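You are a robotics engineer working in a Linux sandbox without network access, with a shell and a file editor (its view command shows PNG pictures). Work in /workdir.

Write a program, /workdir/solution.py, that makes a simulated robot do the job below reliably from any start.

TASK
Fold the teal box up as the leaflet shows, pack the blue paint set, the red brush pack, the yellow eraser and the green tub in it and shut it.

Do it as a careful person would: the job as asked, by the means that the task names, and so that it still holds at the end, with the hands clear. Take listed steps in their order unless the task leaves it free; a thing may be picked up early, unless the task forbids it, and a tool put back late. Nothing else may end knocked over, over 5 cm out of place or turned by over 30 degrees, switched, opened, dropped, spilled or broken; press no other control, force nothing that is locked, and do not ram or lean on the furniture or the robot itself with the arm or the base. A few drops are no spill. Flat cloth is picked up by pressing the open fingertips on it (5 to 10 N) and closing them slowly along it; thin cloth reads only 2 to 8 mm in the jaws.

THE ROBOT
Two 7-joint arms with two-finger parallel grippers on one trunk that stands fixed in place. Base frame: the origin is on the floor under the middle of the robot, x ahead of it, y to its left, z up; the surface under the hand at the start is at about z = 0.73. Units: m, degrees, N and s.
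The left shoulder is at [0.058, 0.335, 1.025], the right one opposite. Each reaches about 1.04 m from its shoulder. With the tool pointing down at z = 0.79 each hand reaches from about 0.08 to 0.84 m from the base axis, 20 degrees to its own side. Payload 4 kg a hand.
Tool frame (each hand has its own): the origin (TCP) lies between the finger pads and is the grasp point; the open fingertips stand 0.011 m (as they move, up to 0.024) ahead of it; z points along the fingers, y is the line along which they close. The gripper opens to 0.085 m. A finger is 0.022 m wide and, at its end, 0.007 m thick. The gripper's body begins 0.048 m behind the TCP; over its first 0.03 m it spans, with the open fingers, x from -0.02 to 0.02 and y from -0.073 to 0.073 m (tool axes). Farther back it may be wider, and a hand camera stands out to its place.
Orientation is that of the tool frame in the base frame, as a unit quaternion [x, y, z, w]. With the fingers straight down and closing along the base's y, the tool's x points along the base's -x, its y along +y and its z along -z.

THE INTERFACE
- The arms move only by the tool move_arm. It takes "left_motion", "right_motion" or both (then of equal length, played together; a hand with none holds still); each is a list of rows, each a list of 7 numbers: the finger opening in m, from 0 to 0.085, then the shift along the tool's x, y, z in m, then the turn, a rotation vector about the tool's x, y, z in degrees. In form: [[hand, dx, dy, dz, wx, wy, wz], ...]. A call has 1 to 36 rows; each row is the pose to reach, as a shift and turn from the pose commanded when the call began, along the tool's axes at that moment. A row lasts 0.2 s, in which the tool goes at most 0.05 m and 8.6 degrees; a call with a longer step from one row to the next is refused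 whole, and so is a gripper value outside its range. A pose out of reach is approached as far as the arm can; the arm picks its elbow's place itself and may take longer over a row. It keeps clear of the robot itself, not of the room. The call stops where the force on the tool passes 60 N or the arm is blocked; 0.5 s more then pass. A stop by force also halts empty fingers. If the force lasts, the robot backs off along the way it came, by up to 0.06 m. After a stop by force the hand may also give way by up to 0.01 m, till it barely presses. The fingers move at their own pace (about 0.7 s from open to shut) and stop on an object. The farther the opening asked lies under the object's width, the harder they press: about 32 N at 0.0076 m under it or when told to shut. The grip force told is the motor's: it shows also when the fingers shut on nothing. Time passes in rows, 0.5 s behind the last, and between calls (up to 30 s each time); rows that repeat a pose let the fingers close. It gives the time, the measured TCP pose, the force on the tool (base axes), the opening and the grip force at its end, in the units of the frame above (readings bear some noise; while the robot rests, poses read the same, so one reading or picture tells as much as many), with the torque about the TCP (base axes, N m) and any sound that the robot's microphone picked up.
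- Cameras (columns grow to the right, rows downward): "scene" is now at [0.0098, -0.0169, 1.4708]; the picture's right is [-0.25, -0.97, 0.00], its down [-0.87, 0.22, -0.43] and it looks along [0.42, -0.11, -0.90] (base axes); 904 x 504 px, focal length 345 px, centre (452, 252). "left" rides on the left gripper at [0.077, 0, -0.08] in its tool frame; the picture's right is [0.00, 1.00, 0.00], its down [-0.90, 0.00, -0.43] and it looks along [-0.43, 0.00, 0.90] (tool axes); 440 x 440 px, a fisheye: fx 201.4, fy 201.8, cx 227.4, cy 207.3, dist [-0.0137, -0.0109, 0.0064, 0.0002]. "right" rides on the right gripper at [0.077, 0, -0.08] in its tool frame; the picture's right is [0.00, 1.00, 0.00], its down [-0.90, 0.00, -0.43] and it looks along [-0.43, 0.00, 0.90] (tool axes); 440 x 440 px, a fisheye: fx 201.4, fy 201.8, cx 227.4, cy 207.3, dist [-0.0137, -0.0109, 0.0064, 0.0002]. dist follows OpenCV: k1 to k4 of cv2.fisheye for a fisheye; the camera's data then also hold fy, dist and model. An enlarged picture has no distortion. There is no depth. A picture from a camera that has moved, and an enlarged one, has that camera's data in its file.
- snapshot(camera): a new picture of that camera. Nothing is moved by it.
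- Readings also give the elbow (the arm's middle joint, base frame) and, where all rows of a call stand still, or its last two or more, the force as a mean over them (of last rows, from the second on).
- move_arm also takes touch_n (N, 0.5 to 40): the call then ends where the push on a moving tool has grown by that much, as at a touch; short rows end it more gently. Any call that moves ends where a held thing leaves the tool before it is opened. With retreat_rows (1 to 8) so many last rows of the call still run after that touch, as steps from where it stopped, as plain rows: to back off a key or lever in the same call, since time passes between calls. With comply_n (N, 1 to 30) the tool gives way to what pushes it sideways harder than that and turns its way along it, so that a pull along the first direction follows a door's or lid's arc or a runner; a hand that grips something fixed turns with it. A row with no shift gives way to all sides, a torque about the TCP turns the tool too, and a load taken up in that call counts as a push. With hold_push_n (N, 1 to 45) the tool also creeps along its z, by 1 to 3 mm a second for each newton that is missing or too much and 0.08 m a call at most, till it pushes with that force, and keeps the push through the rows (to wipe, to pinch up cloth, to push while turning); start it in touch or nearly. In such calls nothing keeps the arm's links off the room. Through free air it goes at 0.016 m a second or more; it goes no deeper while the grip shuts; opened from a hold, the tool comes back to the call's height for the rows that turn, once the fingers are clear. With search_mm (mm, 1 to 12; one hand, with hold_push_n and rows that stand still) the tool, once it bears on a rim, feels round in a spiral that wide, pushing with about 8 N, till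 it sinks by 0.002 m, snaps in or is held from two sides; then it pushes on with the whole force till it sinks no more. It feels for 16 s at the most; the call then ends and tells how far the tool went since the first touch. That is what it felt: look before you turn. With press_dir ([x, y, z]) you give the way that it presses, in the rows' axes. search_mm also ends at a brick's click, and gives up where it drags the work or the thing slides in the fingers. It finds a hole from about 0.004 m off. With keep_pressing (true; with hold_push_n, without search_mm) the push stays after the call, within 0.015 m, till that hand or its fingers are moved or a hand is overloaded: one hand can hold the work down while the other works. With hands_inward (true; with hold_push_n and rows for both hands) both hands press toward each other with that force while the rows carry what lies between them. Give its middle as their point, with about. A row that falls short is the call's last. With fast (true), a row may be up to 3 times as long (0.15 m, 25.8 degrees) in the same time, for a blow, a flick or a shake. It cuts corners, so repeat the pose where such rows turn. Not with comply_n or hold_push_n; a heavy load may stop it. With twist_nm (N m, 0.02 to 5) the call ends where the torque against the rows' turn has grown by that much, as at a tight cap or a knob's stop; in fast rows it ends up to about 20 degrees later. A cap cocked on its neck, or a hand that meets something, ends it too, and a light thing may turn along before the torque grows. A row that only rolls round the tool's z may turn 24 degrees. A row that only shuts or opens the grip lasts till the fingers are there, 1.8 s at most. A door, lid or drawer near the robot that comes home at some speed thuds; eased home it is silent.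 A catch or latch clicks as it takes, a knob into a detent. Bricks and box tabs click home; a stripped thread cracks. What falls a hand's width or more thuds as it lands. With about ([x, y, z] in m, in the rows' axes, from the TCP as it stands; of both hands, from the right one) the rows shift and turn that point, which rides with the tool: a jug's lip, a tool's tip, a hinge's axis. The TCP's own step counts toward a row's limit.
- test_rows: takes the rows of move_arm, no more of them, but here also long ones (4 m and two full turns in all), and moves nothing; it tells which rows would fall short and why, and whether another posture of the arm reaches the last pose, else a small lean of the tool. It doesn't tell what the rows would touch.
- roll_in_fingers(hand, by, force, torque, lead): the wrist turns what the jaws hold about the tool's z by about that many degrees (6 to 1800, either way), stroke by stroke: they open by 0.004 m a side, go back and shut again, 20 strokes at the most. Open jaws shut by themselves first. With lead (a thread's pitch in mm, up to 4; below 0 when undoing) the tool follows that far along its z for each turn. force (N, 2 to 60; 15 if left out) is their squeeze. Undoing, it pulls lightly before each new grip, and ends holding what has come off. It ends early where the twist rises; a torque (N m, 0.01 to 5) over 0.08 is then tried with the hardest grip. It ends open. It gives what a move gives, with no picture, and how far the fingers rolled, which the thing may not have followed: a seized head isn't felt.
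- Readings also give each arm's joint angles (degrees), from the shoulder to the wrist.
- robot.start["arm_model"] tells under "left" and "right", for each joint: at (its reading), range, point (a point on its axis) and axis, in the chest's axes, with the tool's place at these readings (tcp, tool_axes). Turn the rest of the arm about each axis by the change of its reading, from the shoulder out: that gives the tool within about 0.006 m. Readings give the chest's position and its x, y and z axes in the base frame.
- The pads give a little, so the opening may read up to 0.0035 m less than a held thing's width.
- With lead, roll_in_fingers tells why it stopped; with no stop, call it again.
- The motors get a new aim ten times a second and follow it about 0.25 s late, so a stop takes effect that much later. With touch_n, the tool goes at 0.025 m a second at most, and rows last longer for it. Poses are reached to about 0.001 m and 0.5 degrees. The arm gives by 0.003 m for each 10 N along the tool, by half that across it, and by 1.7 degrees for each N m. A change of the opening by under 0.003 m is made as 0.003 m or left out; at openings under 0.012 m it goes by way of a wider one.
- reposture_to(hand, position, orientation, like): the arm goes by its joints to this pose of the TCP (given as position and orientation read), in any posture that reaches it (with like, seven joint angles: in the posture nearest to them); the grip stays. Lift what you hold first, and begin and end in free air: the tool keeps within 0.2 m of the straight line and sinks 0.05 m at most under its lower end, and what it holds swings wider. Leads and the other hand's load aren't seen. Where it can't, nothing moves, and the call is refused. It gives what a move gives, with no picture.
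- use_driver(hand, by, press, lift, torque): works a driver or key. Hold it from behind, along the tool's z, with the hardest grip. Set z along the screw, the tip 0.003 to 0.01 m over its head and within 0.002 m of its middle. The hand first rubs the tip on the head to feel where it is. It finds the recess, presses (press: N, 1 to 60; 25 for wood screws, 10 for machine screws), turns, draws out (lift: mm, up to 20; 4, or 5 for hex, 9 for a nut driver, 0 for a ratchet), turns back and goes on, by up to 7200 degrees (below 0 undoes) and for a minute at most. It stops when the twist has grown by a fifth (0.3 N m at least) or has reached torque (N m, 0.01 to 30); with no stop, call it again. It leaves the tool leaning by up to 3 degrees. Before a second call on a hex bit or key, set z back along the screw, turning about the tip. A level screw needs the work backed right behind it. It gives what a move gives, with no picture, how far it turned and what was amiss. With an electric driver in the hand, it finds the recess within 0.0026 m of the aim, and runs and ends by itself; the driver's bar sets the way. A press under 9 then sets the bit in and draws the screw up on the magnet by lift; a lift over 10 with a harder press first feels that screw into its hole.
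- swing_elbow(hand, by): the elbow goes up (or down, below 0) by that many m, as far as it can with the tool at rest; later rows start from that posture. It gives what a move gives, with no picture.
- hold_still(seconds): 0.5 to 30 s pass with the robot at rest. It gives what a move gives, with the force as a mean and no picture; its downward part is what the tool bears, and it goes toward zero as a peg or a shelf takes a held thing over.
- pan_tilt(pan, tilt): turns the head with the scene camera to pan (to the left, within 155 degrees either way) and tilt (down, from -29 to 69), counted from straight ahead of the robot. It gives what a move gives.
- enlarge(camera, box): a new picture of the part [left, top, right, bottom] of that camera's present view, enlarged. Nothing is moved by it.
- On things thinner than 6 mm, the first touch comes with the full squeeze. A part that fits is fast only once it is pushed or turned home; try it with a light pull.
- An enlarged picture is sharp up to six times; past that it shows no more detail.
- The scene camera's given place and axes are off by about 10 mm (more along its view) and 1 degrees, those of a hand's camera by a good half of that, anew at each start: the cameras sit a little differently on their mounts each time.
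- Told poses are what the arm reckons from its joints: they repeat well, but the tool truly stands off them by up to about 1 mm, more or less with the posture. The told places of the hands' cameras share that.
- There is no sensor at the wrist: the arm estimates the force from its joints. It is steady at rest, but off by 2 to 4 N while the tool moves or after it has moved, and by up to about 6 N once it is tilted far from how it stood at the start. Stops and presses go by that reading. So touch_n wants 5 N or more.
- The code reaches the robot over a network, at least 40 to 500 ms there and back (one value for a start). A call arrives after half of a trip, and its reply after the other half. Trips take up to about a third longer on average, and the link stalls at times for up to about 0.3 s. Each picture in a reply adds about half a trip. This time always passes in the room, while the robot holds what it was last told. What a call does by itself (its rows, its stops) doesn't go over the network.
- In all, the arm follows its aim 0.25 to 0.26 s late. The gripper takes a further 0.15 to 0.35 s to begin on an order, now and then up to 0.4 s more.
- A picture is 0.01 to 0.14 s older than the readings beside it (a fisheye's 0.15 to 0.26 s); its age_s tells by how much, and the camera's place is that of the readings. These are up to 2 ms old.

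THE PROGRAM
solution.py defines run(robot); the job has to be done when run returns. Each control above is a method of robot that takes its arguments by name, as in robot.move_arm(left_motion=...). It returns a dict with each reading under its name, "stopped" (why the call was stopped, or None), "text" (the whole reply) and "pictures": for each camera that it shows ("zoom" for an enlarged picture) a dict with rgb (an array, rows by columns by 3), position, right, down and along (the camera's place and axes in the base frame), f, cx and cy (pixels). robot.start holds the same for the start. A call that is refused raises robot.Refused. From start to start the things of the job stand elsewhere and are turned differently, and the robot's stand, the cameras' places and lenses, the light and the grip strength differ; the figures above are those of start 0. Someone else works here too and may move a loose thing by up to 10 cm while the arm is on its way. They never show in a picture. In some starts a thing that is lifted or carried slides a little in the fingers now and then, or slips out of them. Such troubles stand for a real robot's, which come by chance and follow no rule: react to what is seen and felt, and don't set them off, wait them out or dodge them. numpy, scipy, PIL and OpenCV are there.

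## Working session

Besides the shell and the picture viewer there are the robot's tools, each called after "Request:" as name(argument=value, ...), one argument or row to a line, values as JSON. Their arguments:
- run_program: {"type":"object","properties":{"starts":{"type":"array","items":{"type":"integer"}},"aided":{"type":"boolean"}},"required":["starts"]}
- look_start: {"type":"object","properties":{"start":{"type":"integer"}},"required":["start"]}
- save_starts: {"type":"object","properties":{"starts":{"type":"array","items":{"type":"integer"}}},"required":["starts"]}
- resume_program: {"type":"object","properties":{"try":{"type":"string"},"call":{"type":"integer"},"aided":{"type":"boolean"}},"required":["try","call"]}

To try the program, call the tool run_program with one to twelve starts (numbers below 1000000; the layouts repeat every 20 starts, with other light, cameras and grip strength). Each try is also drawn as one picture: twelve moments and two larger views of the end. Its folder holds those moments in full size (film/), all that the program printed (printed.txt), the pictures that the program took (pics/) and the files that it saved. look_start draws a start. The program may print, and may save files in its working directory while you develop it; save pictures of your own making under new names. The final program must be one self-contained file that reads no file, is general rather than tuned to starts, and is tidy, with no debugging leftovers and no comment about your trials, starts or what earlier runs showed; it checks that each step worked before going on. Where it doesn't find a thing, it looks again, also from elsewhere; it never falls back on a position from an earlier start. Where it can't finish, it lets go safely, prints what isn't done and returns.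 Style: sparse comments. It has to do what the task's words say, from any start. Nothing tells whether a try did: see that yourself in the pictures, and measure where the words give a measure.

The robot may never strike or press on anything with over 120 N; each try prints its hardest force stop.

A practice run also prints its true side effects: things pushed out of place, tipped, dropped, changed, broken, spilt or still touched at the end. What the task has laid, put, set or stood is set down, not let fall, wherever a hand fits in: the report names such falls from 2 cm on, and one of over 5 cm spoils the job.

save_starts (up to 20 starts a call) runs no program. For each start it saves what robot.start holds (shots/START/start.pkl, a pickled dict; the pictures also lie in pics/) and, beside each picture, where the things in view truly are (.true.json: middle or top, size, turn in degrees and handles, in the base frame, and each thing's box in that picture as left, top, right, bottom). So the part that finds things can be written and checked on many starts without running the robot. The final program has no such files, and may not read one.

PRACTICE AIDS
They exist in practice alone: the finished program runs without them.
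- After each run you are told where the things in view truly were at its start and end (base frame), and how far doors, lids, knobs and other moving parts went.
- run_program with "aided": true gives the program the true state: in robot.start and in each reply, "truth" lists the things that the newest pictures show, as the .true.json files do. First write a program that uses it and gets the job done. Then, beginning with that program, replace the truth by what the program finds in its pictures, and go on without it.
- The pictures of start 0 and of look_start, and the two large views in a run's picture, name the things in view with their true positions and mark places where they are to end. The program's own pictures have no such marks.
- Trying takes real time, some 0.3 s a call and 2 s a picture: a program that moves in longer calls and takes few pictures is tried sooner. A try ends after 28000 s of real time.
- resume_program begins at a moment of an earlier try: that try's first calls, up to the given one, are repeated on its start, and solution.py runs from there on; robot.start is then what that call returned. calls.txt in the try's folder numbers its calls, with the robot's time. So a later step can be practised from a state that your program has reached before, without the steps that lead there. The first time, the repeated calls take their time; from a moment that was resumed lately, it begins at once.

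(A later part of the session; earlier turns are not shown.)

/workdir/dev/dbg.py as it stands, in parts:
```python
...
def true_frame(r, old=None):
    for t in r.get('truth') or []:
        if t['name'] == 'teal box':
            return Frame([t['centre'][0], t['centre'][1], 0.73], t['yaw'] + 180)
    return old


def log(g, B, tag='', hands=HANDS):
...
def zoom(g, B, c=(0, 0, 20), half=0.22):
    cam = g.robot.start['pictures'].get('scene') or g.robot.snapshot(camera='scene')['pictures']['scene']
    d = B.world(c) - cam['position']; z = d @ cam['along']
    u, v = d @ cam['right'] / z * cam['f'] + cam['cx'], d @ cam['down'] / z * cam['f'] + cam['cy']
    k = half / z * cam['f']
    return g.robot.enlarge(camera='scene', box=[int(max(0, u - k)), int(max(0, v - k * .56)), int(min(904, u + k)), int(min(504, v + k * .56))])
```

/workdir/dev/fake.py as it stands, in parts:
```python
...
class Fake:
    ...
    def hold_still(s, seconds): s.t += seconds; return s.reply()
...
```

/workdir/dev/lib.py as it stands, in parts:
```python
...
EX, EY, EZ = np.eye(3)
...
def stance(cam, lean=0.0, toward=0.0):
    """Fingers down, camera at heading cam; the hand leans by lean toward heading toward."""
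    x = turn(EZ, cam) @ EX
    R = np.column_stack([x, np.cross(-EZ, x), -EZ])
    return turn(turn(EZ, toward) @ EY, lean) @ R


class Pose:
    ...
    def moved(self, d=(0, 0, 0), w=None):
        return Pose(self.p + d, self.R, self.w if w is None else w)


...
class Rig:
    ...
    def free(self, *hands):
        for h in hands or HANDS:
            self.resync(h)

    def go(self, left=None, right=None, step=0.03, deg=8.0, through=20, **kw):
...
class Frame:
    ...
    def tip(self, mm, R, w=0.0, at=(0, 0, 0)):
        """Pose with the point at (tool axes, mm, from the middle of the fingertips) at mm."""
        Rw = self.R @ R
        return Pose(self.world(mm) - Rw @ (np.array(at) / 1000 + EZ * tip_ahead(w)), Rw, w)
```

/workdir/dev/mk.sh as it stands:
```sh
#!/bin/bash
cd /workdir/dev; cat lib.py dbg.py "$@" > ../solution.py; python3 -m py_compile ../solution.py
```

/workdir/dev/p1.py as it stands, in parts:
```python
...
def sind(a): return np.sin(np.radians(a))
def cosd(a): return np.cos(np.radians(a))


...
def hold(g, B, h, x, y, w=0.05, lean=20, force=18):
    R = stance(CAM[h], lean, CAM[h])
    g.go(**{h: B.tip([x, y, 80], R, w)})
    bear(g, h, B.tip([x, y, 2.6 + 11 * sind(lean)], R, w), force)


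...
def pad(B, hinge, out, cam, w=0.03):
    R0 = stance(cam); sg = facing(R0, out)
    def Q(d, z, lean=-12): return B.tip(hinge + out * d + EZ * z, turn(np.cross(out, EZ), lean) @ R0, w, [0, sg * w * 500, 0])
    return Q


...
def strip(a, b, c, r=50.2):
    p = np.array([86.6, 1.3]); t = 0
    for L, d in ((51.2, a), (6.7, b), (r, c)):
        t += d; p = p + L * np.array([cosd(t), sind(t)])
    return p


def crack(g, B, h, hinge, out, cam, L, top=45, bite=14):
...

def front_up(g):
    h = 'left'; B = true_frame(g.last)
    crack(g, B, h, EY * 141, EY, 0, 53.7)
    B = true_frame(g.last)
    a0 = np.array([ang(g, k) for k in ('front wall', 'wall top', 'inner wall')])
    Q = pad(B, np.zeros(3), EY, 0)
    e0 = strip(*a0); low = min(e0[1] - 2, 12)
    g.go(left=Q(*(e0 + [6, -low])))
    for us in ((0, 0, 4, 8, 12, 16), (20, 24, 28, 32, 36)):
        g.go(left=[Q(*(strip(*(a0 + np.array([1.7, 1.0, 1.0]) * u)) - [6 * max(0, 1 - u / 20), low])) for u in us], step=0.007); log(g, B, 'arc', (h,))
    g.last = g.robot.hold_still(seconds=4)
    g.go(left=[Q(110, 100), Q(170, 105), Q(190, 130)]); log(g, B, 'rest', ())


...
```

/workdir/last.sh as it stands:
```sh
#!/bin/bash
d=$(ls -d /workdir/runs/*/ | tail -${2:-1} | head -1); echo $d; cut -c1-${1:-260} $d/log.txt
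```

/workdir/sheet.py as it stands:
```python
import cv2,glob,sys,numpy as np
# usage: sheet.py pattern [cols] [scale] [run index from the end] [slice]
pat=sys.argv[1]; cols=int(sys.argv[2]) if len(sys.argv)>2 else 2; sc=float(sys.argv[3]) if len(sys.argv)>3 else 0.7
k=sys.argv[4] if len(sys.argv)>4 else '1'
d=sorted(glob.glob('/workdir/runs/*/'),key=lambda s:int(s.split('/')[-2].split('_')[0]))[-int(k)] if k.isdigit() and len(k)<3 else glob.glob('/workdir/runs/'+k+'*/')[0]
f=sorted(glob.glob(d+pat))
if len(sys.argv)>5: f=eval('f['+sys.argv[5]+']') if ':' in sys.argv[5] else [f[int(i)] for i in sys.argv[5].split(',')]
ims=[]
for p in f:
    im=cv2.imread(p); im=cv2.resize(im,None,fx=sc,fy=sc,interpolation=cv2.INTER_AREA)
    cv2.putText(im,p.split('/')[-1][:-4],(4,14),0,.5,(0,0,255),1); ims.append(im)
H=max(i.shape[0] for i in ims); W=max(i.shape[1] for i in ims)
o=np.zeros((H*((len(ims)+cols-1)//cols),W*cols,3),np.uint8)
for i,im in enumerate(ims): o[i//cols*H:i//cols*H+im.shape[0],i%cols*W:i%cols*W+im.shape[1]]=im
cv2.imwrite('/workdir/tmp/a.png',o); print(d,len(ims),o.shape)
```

```bash
cd /workdir && ./last.sh; python3 sheet.py 'pics/*zoom.png' 2 0.7
```

```text
/workdir/runs/034_start1/
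nudge      t222 | L [-65.5,0.1,41.1] e[-1.9,-0.0,-0.1] F[-3.2,1.6,-1.7] w30.8 | R [66.0,0.2,42.0] e[2.4,0.2,0.8] F[5.8,0.9,0.9] w31.2 | box [0, 0, 2] y0 t0 Sn92 Sf92 EFn85 EFf85 EBn80 EBf79
rest       t223 | box [1, 1, 2] y0 t0 Sn86 Sf88 EFn85 EFf85 EBn80 EBf79
hold       t233 | R [0.5,-49.6,6.7] e[0.5,0.8,13.1] F[-3.0,0.4,30.2] w53.9 | box [0, 0, 1] y0 t0 Sn86 Sf88 EFn85 EFf85 EBn80 EBf79
bite       t236 | L [0.1,177.2,3.9] e[0.0,3.9,1.2] F[2.1,6.8,3.5] w31.2 | box [0, 0, 1] y0 t0 Sn86 Sf88 EFn85 EFf85 EBn80 EBf79
a11        t238 | L [0.2,175.3,10.9] e[0.2,9.5,-2.1] F[2.1,14.2,-0.7] w32.8 | box [0, 0, 1] y0 t0 Sn86 Sf88 EFn85 EFf85 EBn80 EBf79 F0.4 T3.3 I3.3
a22        t239 | L [0.2,173.1,19.1] e[0.2,9.5,-1.4] F[0.4,14.8,0.0] w32.8 | box [0, -1, 1] y0 t0 Sn86 Sf88 EFn85 EFf85 EBn80 EBf79 T8.4 I8.6
a33        t240 | L [0.2,170.3,25.9] e[0.2,10.4,-1.4] F[-0.9,14.6,3.1] w33.2 | box [0, -1, 1] y0 t0 Sn86 Sf88 EFn85 EFf85 EBn80 EBf79 T12 I13
a45        t242 | L [0.4,164.9,34.0] e[0.3,10.0,0.7] F[0.1,16.3,2.0] w32.8 | box [0, -1, 1] y0 t0 Sn86 Sf88 EFn85 EFf85 EBn80 EBf79 T15 I21
held       t245 | box [0, -2, 1] y0 t0 Sn86 Sf88 EFn85 EFf85 EBn80 EBf79 T14 I22
rest       t247 | box [0, -2, 1] y0 t0 Sn86 Sf88 EFn85 EFf85 EBn80 EBf79 I7.8
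arc        t251 | L [0.6,143.2,73.1] e[0.7,2.1,0.5] F[-1.6,3.4,-2.2] w30.8 | box [0, 0, 1] y0 t0 Sn86 Sf88 EFn85 EFf85 EBn80 EBf79 F28 T14 I22
arc        t255 | L [0.9,57.9,82.6] e[0.9,0.8,1.1] F[-0.3,5.0,2.4] w30.4 | box [0, 0, 1] y0 t0 Sn85 Sf86 EFn91 EFf90 EBn80 EBf79 F90 T12 I18
rest       t262 | box [0, 0, 1] y0 t0 Sn85 Sf86 EFn85 EFf85 EBn80 EBf79 F50 T1.2 I9.5
F60 S29    t265 | L [0.3,145.4,78.3] e[0.4,-0.2,0.5] F[-0.1,2.2,-3.1] w60.1 | box [0, 0, 1] y0 t0 Sn85 Sf86 EFn85 EFf85 EBn80 EBf79 F50 T1.2 I9.5
F88 S40    t268 | L [0.3,86.9,77.4] e[0.3,0.0,0.1] F[1.5,4.1,-2.7] w60.1 | box [0, 0, 1] y0 t0 Sn84 Sf86 EFn86 EFf86 EBn80 EBf79 F67 T1.2 I9.5
F90 S70    t270 | L [0.5,67.4,56.9] e[0.5,-0.1,0.1] F[1.6,4.2,-2.0] w60.5 | box [0, 0, 1] y0 t0 Sn84 Sf86 EFn88 EFf89 EBn80 EBf79 F83 T1.2 I9.4
F90 S95    t271 | L [0.6,64.6,43.7] e[0.5,1.1,6.2] F[-0.0,8.4,11.5] w61.2 | box [0, 0, 1] y0 t0 Sn84 Sf86 EFn89 EFf89 EBn80 EBf79 F84 T1.1 I9.4
F90 S120   t273 | L [0.7,68.1,40.0] e[0.6,3.4,17.8] F[-6.7,16.7,32.2] w53.9 | box [0, 0, 1] y0 t0 Sn84 Sf86 EFn88 EFf88 EBn80 EBf79 F81 T1.5 I15
F90 S140   t274 | L [0.9,74.8,32.6] e[0.9,5.4,15.8] F[-9.5,16.8,29.1] w44.9 | box [1, 0, 1] y0 t0 Sn84 Sf86 EFn87 EFf88 EBn80 EBf79 F76 T8.6 I25
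F90 S160   t277 | L [0.9,74.8,26.3] e[0.9,-1.4,12.8] F[-3.5,8.1,20.5] w43.1 | box [1, 0, 1] y0 t0 Sn84 Sf86 EFn88 EFf88 EBn80 EBf79 F78 T5.0 I42
F90 S180   t278 | L [0.9,83.1,22.0] e[0.9,-1.6,10.2] F[-2.8,3.7,16.2] w42.9 | box [1, 0, 1] y0 t0 Sn84 Sf86 EFn87 EFf88 EBn80 EBf79 F74 T12 I48
w8         t280 | L [0.8,82.4,22.4] e[0.8,-1.0,8.2] F[-0.8,3.3,12.4] w42.9 | box [1, 0, 1] y0 t0 Sn84 Sf86 EFn87 EFf88 EBn80 EBf79 F75 T11 I48
w0         t286 | L [0.9,82.4,22.4] e[0.9,-1.0,8.4] F[-0.6,3.2,12.5] w42.9 | box [1, 0, 1] y0 t0 Sn84 Sf86 EFn87 EFf88 EBn80 EBf79 F75 T11 I48
open       t288 | L [0.9,81.5,14.5] e[0.9,-1.9,2.6] F[1.0,-1.0,1.8] w49.9 | box [1, 0, 1] y0 t0 Sn84 Sf86 EFn86 EFf87 EBn80 EBf79 F69 T13 I65
up         t290 | L [0.3,199.5,120.5] e[0.3,-0.6,0.6] F[0.9,1.1,-3.1] w49.9 | box [1, 0, 1] y0 t0 Sn84 Sf85 EFn85 EFf85 EBn80 EBf79 F50 T1.4 I31
/workdir/runs/034_start1/ 4 (706, 1266, 3)
```

View /workdir/tmp/a.png

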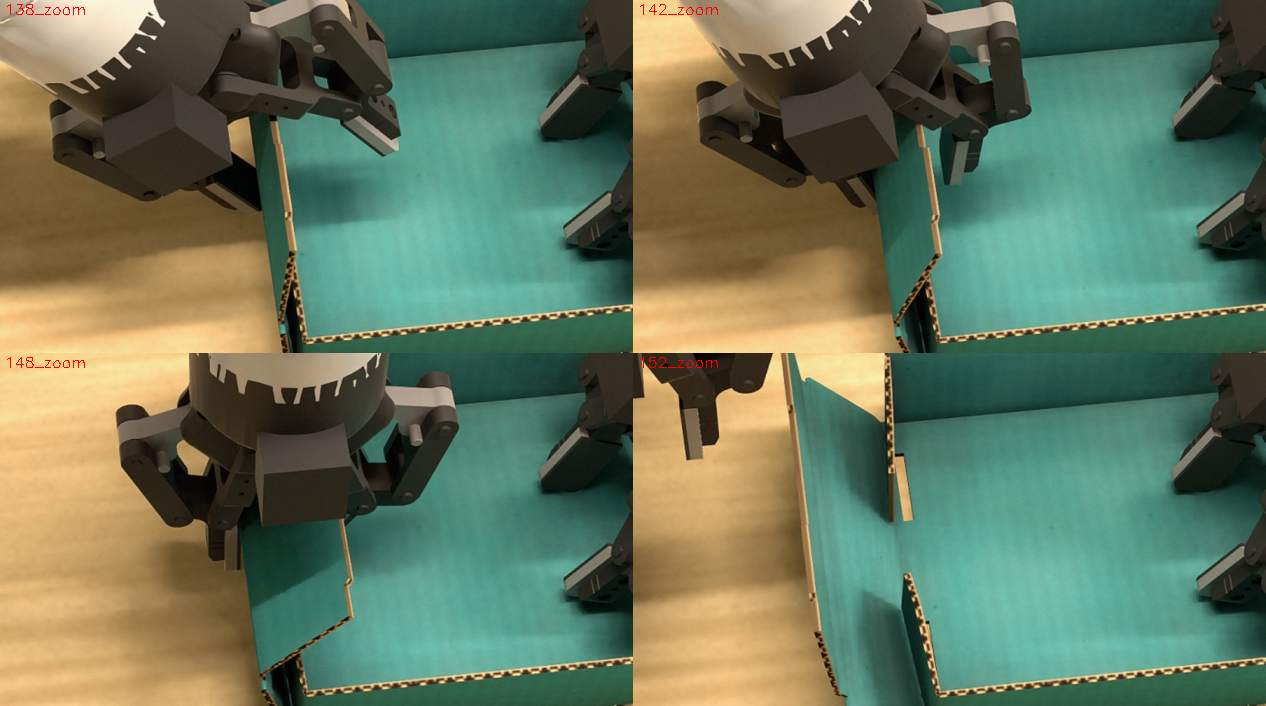

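```bash
cd /workdir
python3 - <<'E'
s=open('/workdir/dev/p1.py').read()
s=s[:s.index('def front_up')]+'''def blunt(B, p, t, lean, x=0):
    """Closed fingers touching, at p (y, z), the outer face of a panel that points at t degrees."""
    n = np.array([sind(t), -cosd(t)]); u = np.array([-sind(lean), cosd(lean)]); v = np.array([cosd(lean), sind(lean)])
    off = max(-(s * a * v + b * u) @ n for a, b in ((5, 0), (12.5, 7)) for s in (-1, 1))
    q = p + n * (1.3 + off)
    return B.tip([x, q[0], q[1]], stance(0, -lean, 90), 0)


def front_up(g):
    h = 'left'; B = true_frame(g.last); L_ = (h,)
    crack(g, B, h, EY * 141, EY, 0, 53.7, top=62)
    B = true_frame(g.last)
    Q = pad(B, np.zeros(3), EY, 0)
    g.go(left=[Q(202, 2), Q(188, 2)], step=0.007)
    g.go(left=[Q(*(strip(1.7 * u, 8 + u, 8 + u) - [6 * max(0, 1 - u / 20), 12])) for u in (4, 8, 12, 16, 20)], step=0.007); log(g, B, 'arc', L_)
    def on(F, S, r=39): return strip(F, S / 2, S / 2, r) + 1.3 * np.array([sind(F + S), -cosd(F + S)])
    for F, S in ((55, 45), (75, 40), (90, 45), (90, 70), (90, 92)):
        g.go(left=Q(*on(F, S), -15), step=0.007); log(g, B, 'F%d S%d' % (F, S), L_)
    g.go(left=[pad(B, np.zeros(3), EY, 0, w)(*on(90, 92), -15) for w in (.024, .018, .012, .006, 0, 0, 0)]); log(g, B, 'shut', L_)
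    zoom(g, B, (0, 70, 20), half=0.14)
    for S, lean in ((105, -10), (120, -3), (135, 4), (150, 10), (162, 15), (172, 20), (182, 20), (192, 20), (202, 20)):
        g.go(left=blunt(B, strip(90, S / 2, S / 2, 40), 90 + min(S, 180), lean) if S < 185 else g.cmd['left'].moved(B.R @ [0, 0.005, 0]), step=0.005, deg=3); log(g, B, 'S%d' % S, L_)
        if S in (135, 182): zoom(g, B, (0, 70, 20), half=0.14)
    g.last = g.robot.hold_still(seconds=5); log(g, B, 'held', L_)
    g.go(left=[blunt(B, strip(90, S / 2, S / 2, 40), 90 + S, lean) for S, lean in ((160, 15), (130, 4), (100, 0))] + [B.tip([0, 20, 120], stance(0), 0)], step=0.01); log(g, B, 'off', L_)
    g.go(left=B.tip([0, 200, 120], stance(0), 0))
    zoom(g, B, (0, 70, 20), half=0.14)
'''
open('/workdir/dev/p1.py','w').write(s)
E
cat > dev/e9.py <<'E'


def run(robot):
    g = Rig(robot); g.last = robot.hold_still(seconds=0.5); g.free(); B = true_frame(g.last)
    g.go(left=pad(B, np.zeros(3), EY, 0)(204, 100))
    hold(g, B, 'right', 0, -50, force=32, lean=25); log(g, B, 'hold', ('right',))
    front_up(g)
E
dev/mk.sh p1.py e9.py;  RES=1 python3 dev/fake.py 1 0.45 -0.17; sed -n 78,90p runs/034_start1/calls.txt | tr '\n' ';'
```

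```text
dry ok: 36 calls, 71 s
78 214.3 s hold_still;79 215.7 s move_arm;80 217.9 s move_arm;81 220.2 s move_arm;82 221.8 s move_arm;83 223.1 s move_arm;84 226.1 s move_arm;85 228.4 s move_arm;86 230.4 s move_arm;87 231.7 s move_arm;88 232.7 s move_arm;89 234.0 s move_arm;90 236.2 s move_arm;
```

Request:
resume_program(
  try="034_start1",
  call=83,
  aided=true,
)

```text
start 1: the program ran to its end; ended at 286 s after 42 calls; force stops 0; side effects: starter box is still touched; picture: runs/035_start1/film.png
truly, at the start (base frame, m): teal box middle [0.472, -0.249, 0.731], turned 142.0 degrees; blue paint set middle [0.421, 0.212, 0.752], turned 36.0 degrees; teal box inside top [0.471, -0.251, 0.733], turned 142.0 degrees; red brush pack middle [0.37, 0.283, 0.751], turned 36.0 degrees; yellow eraser middle [0.444, 0.108, 0.751], turned 36.0 degrees; green tub middle [0.512, 0.157, 0.76], turned 36.0 degrees; teal box front wall middle [0.541, -0.161, 0.731], turned to -0.0 degrees (shut 90.0, open 0.0); starter goods board middle [0.428, 0.202, 0.736], turned 36.0 degrees; teal box wall top middle [0.559, -0.138, 0.731], turned to -0.0 degrees (shut 90.0, open 0.0); teal box inner wall middle [0.577, -0.116, 0.731], turned to -0.0 degrees (shut 90.0, open 0.0); teal box right front ear middle [0.457, -0.095, 0.731], turned to -0.0 degrees (shut 90.0, open 0.0); teal box right side middle [0.388, -0.184, 0.731], turned to -0.0 degrees (shut 90.0, open 0.0); teal box left front ear middle [0.626, -0.227, 0.731], turned to -0.0 degrees (shut 90.0, open 0.0); teal box left side middle [0.557, -0.315, 0.731], turned to -0.0 degrees (shut 90.0, open 0.0); teal box back wall middle [0.403, -0.338, 0.731], turned to -0.0 degrees (shut 90.0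, open 0.0); teal box right back ear middle [0.319, -0.272, 0.731], turned to 0.0 degrees (shut 90.0, open 0.0)
truly, at the end (base frame, m): teal box middle [0.453, -0.169, 0.731], turned 180.0 degrees; blue paint set middle [0.421, 0.212, 0.752], turned 36.0 degrees; teal box inside top [0.453, -0.171, 0.733], turned 180.0 degrees; red brush pack middle [0.37, 0.283, 0.751], turned 36.0 degrees; yellow eraser middle [0.443, 0.108, 0.751], turned 36.0 degrees; green tub middle [0.512, 0.157, 0.76], turned 36.0 degrees; teal box back wall middle [0.453, -0.282, 0.732], turned to 0.0 degrees (shut 90.0, open 0.0); teal box left back ear middle [0.507, -0.258, 0.758], turned to 79.1 degrees (shut 90.0, open 0.0); teal box right back ear middle [0.397, -0.257, 0.759], turned to 79.6 degrees (shut 90.0, open 0.0); teal box left side middle [0.536, -0.17, 0.757], turned to 87.7 degrees (shut 90.0, open 0.0); teal box right side middle [0.37, -0.169, 0.757], turned to 85.5 degrees (shut 90.0, open 0.0); teal box wall top middle [0.454, -0.051, 0.775], turned to 31.6 degrees (shut 90.0, open 0.0); teal box inner wall middle [0.454, -0.074, 0.788], turned to 73.1 degrees (shut 90.0, open 0.0); teal box left front ear middle [0.507, -0.084, 0.758], turned to 85.6 degrees (shut 90.0, open 0.0); teal box right front ear middle [0.399, -0.083, 0.759], turned to 85.0 degrees (shut 90.0, open 0.0); teal box front wall middle [0.454, -0.067, 0.752], turned to 52.2 degrees (shut 90.0, open 0.0)
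truly, parts that move: teal box front wall turns from 90 (shut) to 0 (open) degrees: -0 at the start, -0.1 to 90.6 on the way, 52.2 at the end; teal box wall top turns from 90 (shut) to 0 (open) degrees: -0 at the start, -1.6 to 58.6 on the way, 31.6 at the end; teal box inner wall turns from 90 (shut) to 0 (open) degrees: -0 at the start, -0 to 126.9 on the way, 73.1 at the end; teal box right front ear turns from 90 (shut) to 0 (open) degrees: -0 at the start, -0 to 90.7 on the way, 85 at the end; teal box right side turns from 90 (shut) to 0 (open) degrees: -0 at the start, -0 to 92 on the way, 85.5 at the end; teal box left front ear turns from 90 (shut) to 0 (open) degrees: -0 at the start, -0 to 90.1 on the way, 85.6 at the end; teal box left side turns from 90 (shut) to 0 (open) degrees: -0 at the start, -0 to 92 on the way, 87.7 at the end; teal box back wall turns from 90 (shut) to 0 (open) degrees: -0 at the start, -0 to 0.1 on the way, 0 at the end
```

```bash
cd /workdir && ./last.sh | sed 's/ EBn[0-9]* EBf[0-9]*//'; python3 sheet.py 'pics/*zoom.png' 2 0.7
```

```text
/workdir/runs/035_start1/
hold       t233 | R [0.4,-49.8,6.8] e[0.5,0.6,12.2] F[-4.1,-0.7,28.9] w53.7 | box [0, 0, 1] y0 t0 Sn86 Sf88 EFn85 EFf85
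bite       t236 | L [0.0,177.2,4.0] e[-0.1,4.0,1.3] F[1.0,7.5,2.0] w31.2 | box [0, 0, 1] y0 t0 Sn86 Sf88 EFn85 EFf85
a15        t238 | L [0.0,174.7,14.1] e[-0.0,9.6,-1.8] F[1.2,13.8,-1.0] w32.8 | box [0, 0, 1] y0 t0 Sn86 Sf88 EFn85 EFf85 F0.5 T5.1 I5.2
a31        t239 | L [0.3,171.1,23.9] e[0.2,10.2,-1.8] F[0.9,14.2,0.5] w32.8 | box [0, -1, 1] y0 t0 Sn86 Sf88 EFn85 EFf85 T11 I12
a46        t241 | L [0.4,164.1,34.8] e[0.4,9.8,0.7] F[-0.9,15.4,5.6] w33.2 | box [0, -1, 1] y0 t0 Sn86 Sf88 EFn85 EFf85 T15 I23
a62        t243 | L [0.6,152.6,45.3] e[0.5,7.0,5.0] F[-0.2,13.1,11.1] w32.8 | box [0, -2, 1] y0 t0 Sn86 Sf88 EFn85 EFf85 T8.6 I48
held       t246 | box [0, -2, 1] y0 t0 Sn86 Sf88 EFn85 EFf85 T6.6 I50
rest       t249 | box [0, -2, 1] y0 t0 Sn86 Sf88 EFn85 EFf85 T0.5 I24
arc        t254 | L [0.5,117.4,78.1] e[0.5,-0.1,0.9] F[0.4,4.2,0.0] w30.4 | box [0, 0, 1] y0 t0 Sn86 Sf88 EFn85 EFf85 F33 T12 I49
F55 S45    t256 | L [0.4,97.4,92.2] e[0.4,-0.1,-0.2] F[-0.0,2.4,-1.5] w30.4 | box [0, 0, 1] y0 t0 Sn86 Sf87 EFn85 EFf85 F53 T9.0 I42
F75 S40    t257 | L [0.6,69.0,97.3] e[0.6,-0.6,0.1] F[1.5,4.0,-1.5] w29.9 | box [0, 0, 1] y0 t0 Sn85 Sf86 EFn87 EFf87 F72 T7.9 I39
F90 S45    t259 | L [0.5,42.5,91.1] e[0.5,-0.5,0.1] F[0.7,2.2,-0.4] w29.9 | box [0, 0, 1] y0 t0 Sn85 Sf86 EFn89 EFf89 F88 T8.6 I42
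F90 S70    t260 | L [0.3,32.3,77.4] e[0.3,0.1,1.0] F[1.0,2.2,2.1] w29.9 | box [0, 0, 1] y0 t0 Sn85 Sf86 EFn91 EFf90 F90 T14 I56
F90 S92    t261 | L [0.2,28.7,62.0] e[0.2,0.3,1.1] F[0.2,3.6,1.8] w29.9 | box [0, 0, 1] y0 t0 Sn85 Sf86 EFn91 EFf90 F90 T14 I81
shut       t263 | L [-0.2,42.0,57.8] e[-0.0,-0.8,0.7] F[-2.3,0.7,1.5] w0.0 | box [0, 0, 1] y0 t0 Sn85 Sf86 EFn89 EFf90 F89 T11 I85
S105       t265 | L [0.4,41.7,50.0] e[0.5,-0.1,0.5] F[-0.7,1.6,1.7] w0.0 | box [0, 0, 1] y0 t0 Sn85 Sf86 EFn90 EFf90 F90 T11 I94
S120       t266 | L [0.2,43.7,40.4] e[0.1,-0.5,1.1] F[-0.4,0.2,1.7] w0.0 | box [0, 0, 1] y0 t0 Sn85 Sf86 EFn90 EFf90 F90 T11 I107
S135       t268 | L [-0.3,47.8,31.5] e[-0.3,-1.1,1.4] F[0.6,0.3,2.1] w0.0 | box [0, 0, 1] y0 t0 Sn85 Sf86 EFn90 EFf90 F89 T10 I120
S150       t269 | L [-0.3,51.5,26.2] e[-0.2,-3.0,3.4] F[-0.1,-3.5,4.1] w0.0 | box [0, 0, 1] y0 t0 Sn85 Sf86 EFn90 EFf90 F90 T14 I124
S162       t270 | L [-0.5,54.9,22.1] e[-0.4,-5.1,4.2] F[1.1,-4.6,5.0] w0.0 | box [1, 0, 1] y0 t0 Sn86 Sf86 EFn90 EFf90 F90 T18 I127
S172       t271 | L [-0.5,58.6,18.9] e[-0.5,-6.5,4.4] F[3.7,-6.4,3.0] w0.0 | box [1, 0, 1] y0 t0 Sn86 Sf87 EFn90 EFf90 F90 T25 I127
S182       t272 | L [-0.5,62.0,16.3] e[-0.5,-8.3,4.1] F[2.4,-9.6,3.3] w0.0 | box [1, 1, 1] y0 t0 Sn87 Sf87 EFn90 EFf90 F90 T34 I126
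S192       t274 | L [-0.6,67.7,13.3] e[-0.6,-7.6,1.1] F[3.9,-12.1,-1.1] w0.0 | box [1, 1, 1] y0 t0 Sn87 Sf87 EFn90 EFf90 F91 T46 I125
S202       t274 | L [-1.5,72.2,12.3] e[-1.5,-8.1,0.1] F[1.2,-12.7,-4.4] w0.0 | box [0, 3, 1] y1 t0 Sn88 Sf88 EFn90 EFf90 F91 T53 I124
held       t280 | L [-1.5,74.2,11.4] e[-1.4,-6.2,-0.9] F[0.7,-10.1,-3.9] w0.0 | box [0, 4, 1] y1 t0 Sn88 Sf88 EFn90 EFf90 F91 T59 I121
off        t284 | L [-0.1,19.3,119.6] e[0.1,-0.8,-0.4] F[0.5,0.5,-2.4] w0.0 | box [0, 4, 1] y1 t0 Sn86 Sf88 EFn85 EFf86 F52 T32 I73
/workdir/runs/035_start1/ 4 (706, 1266, 3)
```

View /workdir/tmp/a.png

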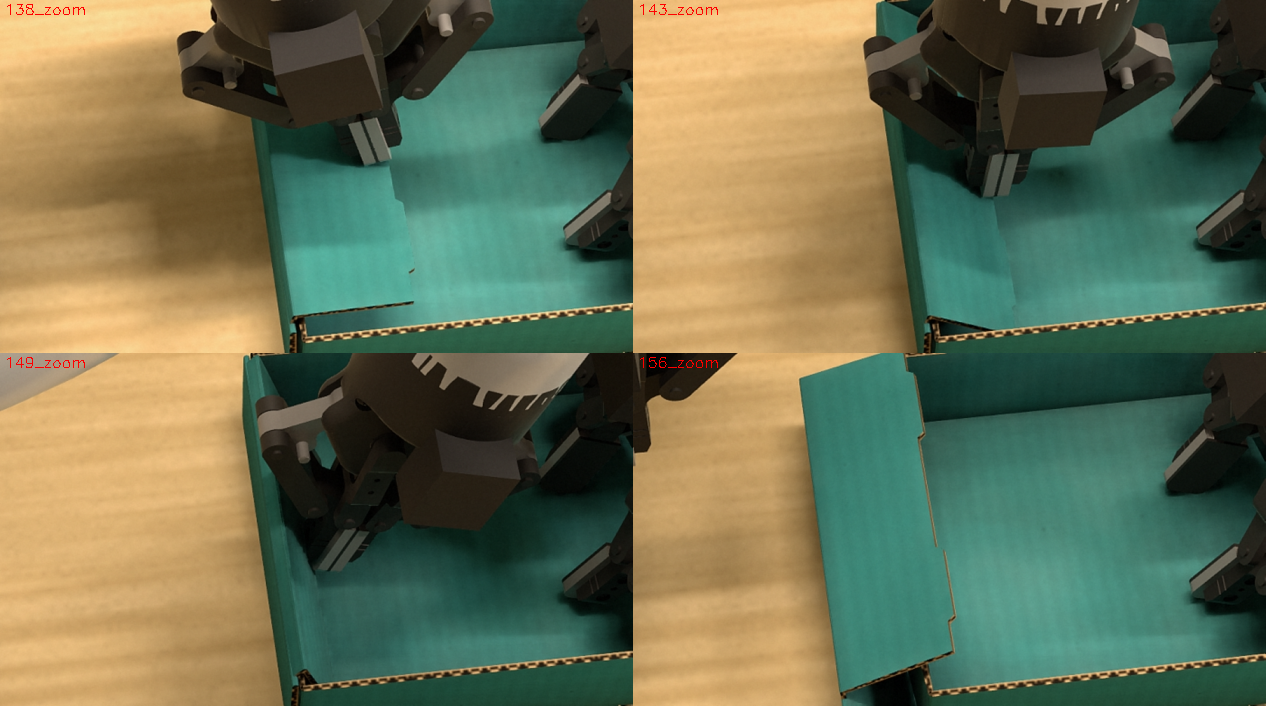

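```bash
cd /workdir
awk '$2>262 && $2<270' runs/035_start1/calls.txt | tr '\n' ';'; cat > dev/e9.py <<'E'


def run(robot):
    g = Rig(robot); g.last = robot.hold_still(seconds=0.5); g.free('left'); B = true_frame(g.last); L_ = ('left',)
    for S, lean, r in ((120, 0, 28), (135, 8, 27), (150, 15, 26), (165, 20, 25), (180, 22, 25)):
        g.go(left=blunt(B, strip(90, S / 2, S / 2, r), 90 + S, lean), step=0.005, deg=3); log(g, B, 'S%d' % S, L_)
    for d in ([0, 5, -3], [0, 4, -4], [0, 2, -4], [0, 0, -4], [0, 0, -4]):
        g.go(left=g.cmd['left'].moved(B.R @ d / 1000), step=0.003); log(g, B, 'push', L_)
    zoom(g, B, (0, 70, 20), half=0.14)
    g.last = g.robot.hold_still(seconds=3); log(g, B, 'held', L_)
    g.go(left=[blunt(B, strip(90, S / 2, S / 2, 40), 90 + S, lean) for S, lean in ((160, 15), (130, 4), (100, 0))] + [B.tip([0, 20, 120], stance(0), 0)], step=0.01); log(g, B, 'off', L_)
    g.go(left=B.tip([0, 200, 120], stance(0), 0))
    zoom(g, B, (0, 70, 20), half=0.14)
E
dev/mk.sh p1.py e9.py
```

```text
105 263.4 s move_arm;106 263.6 s snapshot;107 263.8 s enlarge;108 265.0 s move_arm;109 266.2 s move_arm;110 267.5 s move_arm;111 267.6 s snapshot;112 267.9 s enlarge;113 269.0 s move_arm;
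```

Request:
resume_program(
  try="035_start1",
  call=108,
  aided=true,
)

```text
start 1: the program ran to its end; ended at 288 s after 18 calls; force stops 0; side effects: starter box is still touched; picture: runs/036_start1/film.png
truly, at the start (base frame, m): teal box middle [0.472, -0.249, 0.731], turned 142.0 degrees; blue paint set middle [0.421, 0.212, 0.752], turned 36.0 degrees; teal box inside top [0.471, -0.251, 0.733], turned 142.0 degrees; red brush pack middle [0.37, 0.283, 0.751], turned 36.0 degrees; yellow eraser middle [0.444, 0.108, 0.751], turned 36.0 degrees; green tub middle [0.512, 0.157, 0.76], turned 36.0 degrees; teal box front wall middle [0.541, -0.161, 0.731], turned to -0.0 degrees (shut 90.0, open 0.0); starter goods board middle [0.428, 0.202, 0.736], turned 36.0 degrees; teal box wall top middle [0.559, -0.138, 0.731], turned to -0.0 degrees (shut 90.0, open 0.0); teal box inner wall middle [0.577, -0.116, 0.731], turned to -0.0 degrees (shut 90.0, open 0.0); teal box right front ear middle [0.457, -0.095, 0.731], turned to -0.0 degrees (shut 90.0, open 0.0); teal box right side middle [0.388, -0.184, 0.731], turned to -0.0 degrees (shut 90.0, open 0.0); teal box left front ear middle [0.626, -0.227, 0.731], turned to -0.0 degrees (shut 90.0, open 0.0); teal box left side middle [0.557, -0.315, 0.731], turned to -0.0 degrees (shut 90.0, open 0.0); teal box back wall middle [0.403, -0.338, 0.731], turned to -0.0 degrees (shut 90.0, open 0.0); teal box right back ear middle [0.319, -0.272, 0.731], turned to 0.0 degrees (shut 90.0, open 0.0)
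truly, at the end (base frame, m): teal box middle [0.454, -0.17, 0.731], turned 179.0 degrees; blue paint set middle [0.421, 0.212, 0.752], turned 36.0 degrees; teal box inside top [0.454, -0.172, 0.733], turned 179.0 degrees; red brush pack middle [0.37, 0.283, 0.751], turned 36.0 degrees; yellow eraser middle [0.443, 0.108, 0.751], turned 36.0 degrees; green tub middle [0.512, 0.157, 0.76], turned 36.0 degrees; teal box back wall middle [0.453, -0.283, 0.732], turned to 0.0 degrees (shut 90.0, open 0.0); teal box left back ear middle [0.508, -0.26, 0.758], turned to 79.1 degrees (shut 90.0, open 0.0); teal box right back ear middle [0.397, -0.258, 0.759], turned to 79.6 degrees (shut 90.0, open 0.0); teal box left side middle [0.536, -0.171, 0.757], turned to 87.7 degrees (shut 90.0, open 0.0); teal box right side middle [0.37, -0.17, 0.757], turned to 85.5 degrees (shut 90.0, open 0.0); teal box wall top middle [0.455, -0.052, 0.775], turned to 28.3 degrees (shut 90.0, open 0.0); teal box inner wall middle [0.455, -0.075, 0.787], turned to 78.7 degrees (shut 90.0, open 0.0); teal box left front ear middle [0.508, -0.086, 0.758], turned to 85.6 degrees (shut 90.0, open 0.0); teal box right front ear middle [0.4, -0.084, 0.759], turned to 85.0 degrees (shut 90.0, open 0.0); teal box front wall middle [0.455, -0.068, 0.752], turned to 52.2 degrees (shut 90.0, open 0.0)
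truly, parts that move: teal box front wall turns from 90 (shut) to 0 (open) degrees: -0 at the start, -0.1 to 90.7 on the way, 52.2 at the end; teal box wall top turns from 90 (shut) to 0 (open) degrees: -0 at the start, -1.6 to 57.8 on the way, 28.3 at the end; teal box inner wall turns from 90 (shut) to 0 (open) degrees: -0 at the start, -0 to 139.1 on the way, 78.7 at the end; teal box right front ear turns from 90 (shut) to 0 (open) degrees: -0 at the start, -0 to 90.7 on the way, 85 at the end; teal box right side turns from 90 (shut) to 0 (open) degrees: -0 at the start, -0 to 90.7 on the way, 85.5 at the end; teal box left front ear turns from 90 (shut) to 0 (open) degrees: -0 at the start, -0 to 90.1 on the way, 85.6 at the end; teal box left side turns from 90 (shut) to 0 (open) degrees: -0 at the start, -0 to 90.7 on the way, 87.7 at the end; teal box back wall turns from 90 (shut) to 0 (open) degrees: -0 at the start, -0 to -0 on the way, 0 at the end
```

```bash
cd /workdir && ./last.sh | sed 's/ EBn[0-9]* EBf[0-9]*//'
```

```text
/workdir/runs/036_start1/
S120       t268 | L [-0.5,51.0,47.0] e[-0.6,-3.4,1.9] F[2.6,-1.2,1.8] w0.0 | box [0, 0, 1] y0 t0 Sn85 Sf86 EFn88 EFf89 F82 T10 I106 Wf0.3
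S135       t269 | L [-0.8,52.2,44.2] e[-1.0,-5.7,5.2] F[1.8,-5.1,5.3] w0.0 | box [0, 0, 1] y0 t0 Sn86 Sf86 EFn89 EFf89 F83 T10 I109 Wf0.3
S150       t270 | L [-1.1,54.0,39.2] e[-1.3,-8.2,5.0] F[1.6,-7.7,5.6] w0.0 | box [0, 0, 1] y0 t0 Sn87 Sf87 EFn89 EFf89 F84 T9.6 I116 Wf0.3
S165       t271 | L [-1.9,59.6,31.8] e[-1.9,-6.3,0.8] F[2.0,-7.5,-0.7] w0.0 | box [1, 1, 1] y0 t0 Sn89 Sf89 EFn89 EFf89 F88 T9.5 I130 Wf0.3
S180       t272 | L [-1.9,63.8,28.1] e[-2.0,-5.6,0.7] F[1.1,-6.8,0.8] w0.0 | box [1, 1, 1] y0 t0 Sn90 Sf90 EFn90 EFf90 F90 T10 I139 Wf0.3
push       t273 | L [-2.1,65.0,27.6] e[-2.2,-9.2,3.3] F[2.0,-11.6,0.8] w0.0 | box [1, 1, 1] y0 t0 Sn90 Sf90 EFn90 EFf90 F90 T14 I138 Wf0.3
push       t274 | L [-2.0,66.0,27.1] e[-2.2,-12.1,6.8] F[1.5,-14.9,6.2] w0.0 | box [1, 2, 1] y0 t0 Sn90 Sf90 EFn90 EFf90 F90 T16 I138 Wf0.3
push       t275 | L [-2.1,66.7,26.2] e[-2.2,-13.4,9.9] F[0.8,-15.1,10.2] w0.0 | box [1, 2, 1] y0 t0 Sn90 Sf90 EFn90 EFf90 F91 T21 I136
push       t276 | L [-1.8,68.2,23.9] e[-1.9,-12.0,11.6] F[0.2,-12.4,13.6] w0.0 | box [1, 2, 1] y0 t0 Sn90 Sf90 EFn90 EFf90 F91 T30 I133
push       t278 | L [-1.5,69.3,16.6] e[-1.7,-10.9,8.3] F[0.0,-12.2,9.3] w0.0 | box [1, 2, 1] y0 t0 Sn90 Sf90 EFn90 EFf90 F91 T41 I129
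held       t282 | L [-1.6,73.5,12.2] e[-1.6,-6.9,3.8] F[1.0,-7.8,3.6] w0.0 | box [1, 3, 1] y0 t0 Sn91 Sf91 EFn90 EFf90 F91 T58 I122
off        t286 | L [0.4,19.9,118.2] e[0.4,0.0,-1.8] F[0.4,-0.6,-1.7] w0.0 | box [1, 3, 1] y0 t0 Sn86 Sf88 EFn85 EFf86 F52 T28 I79
```

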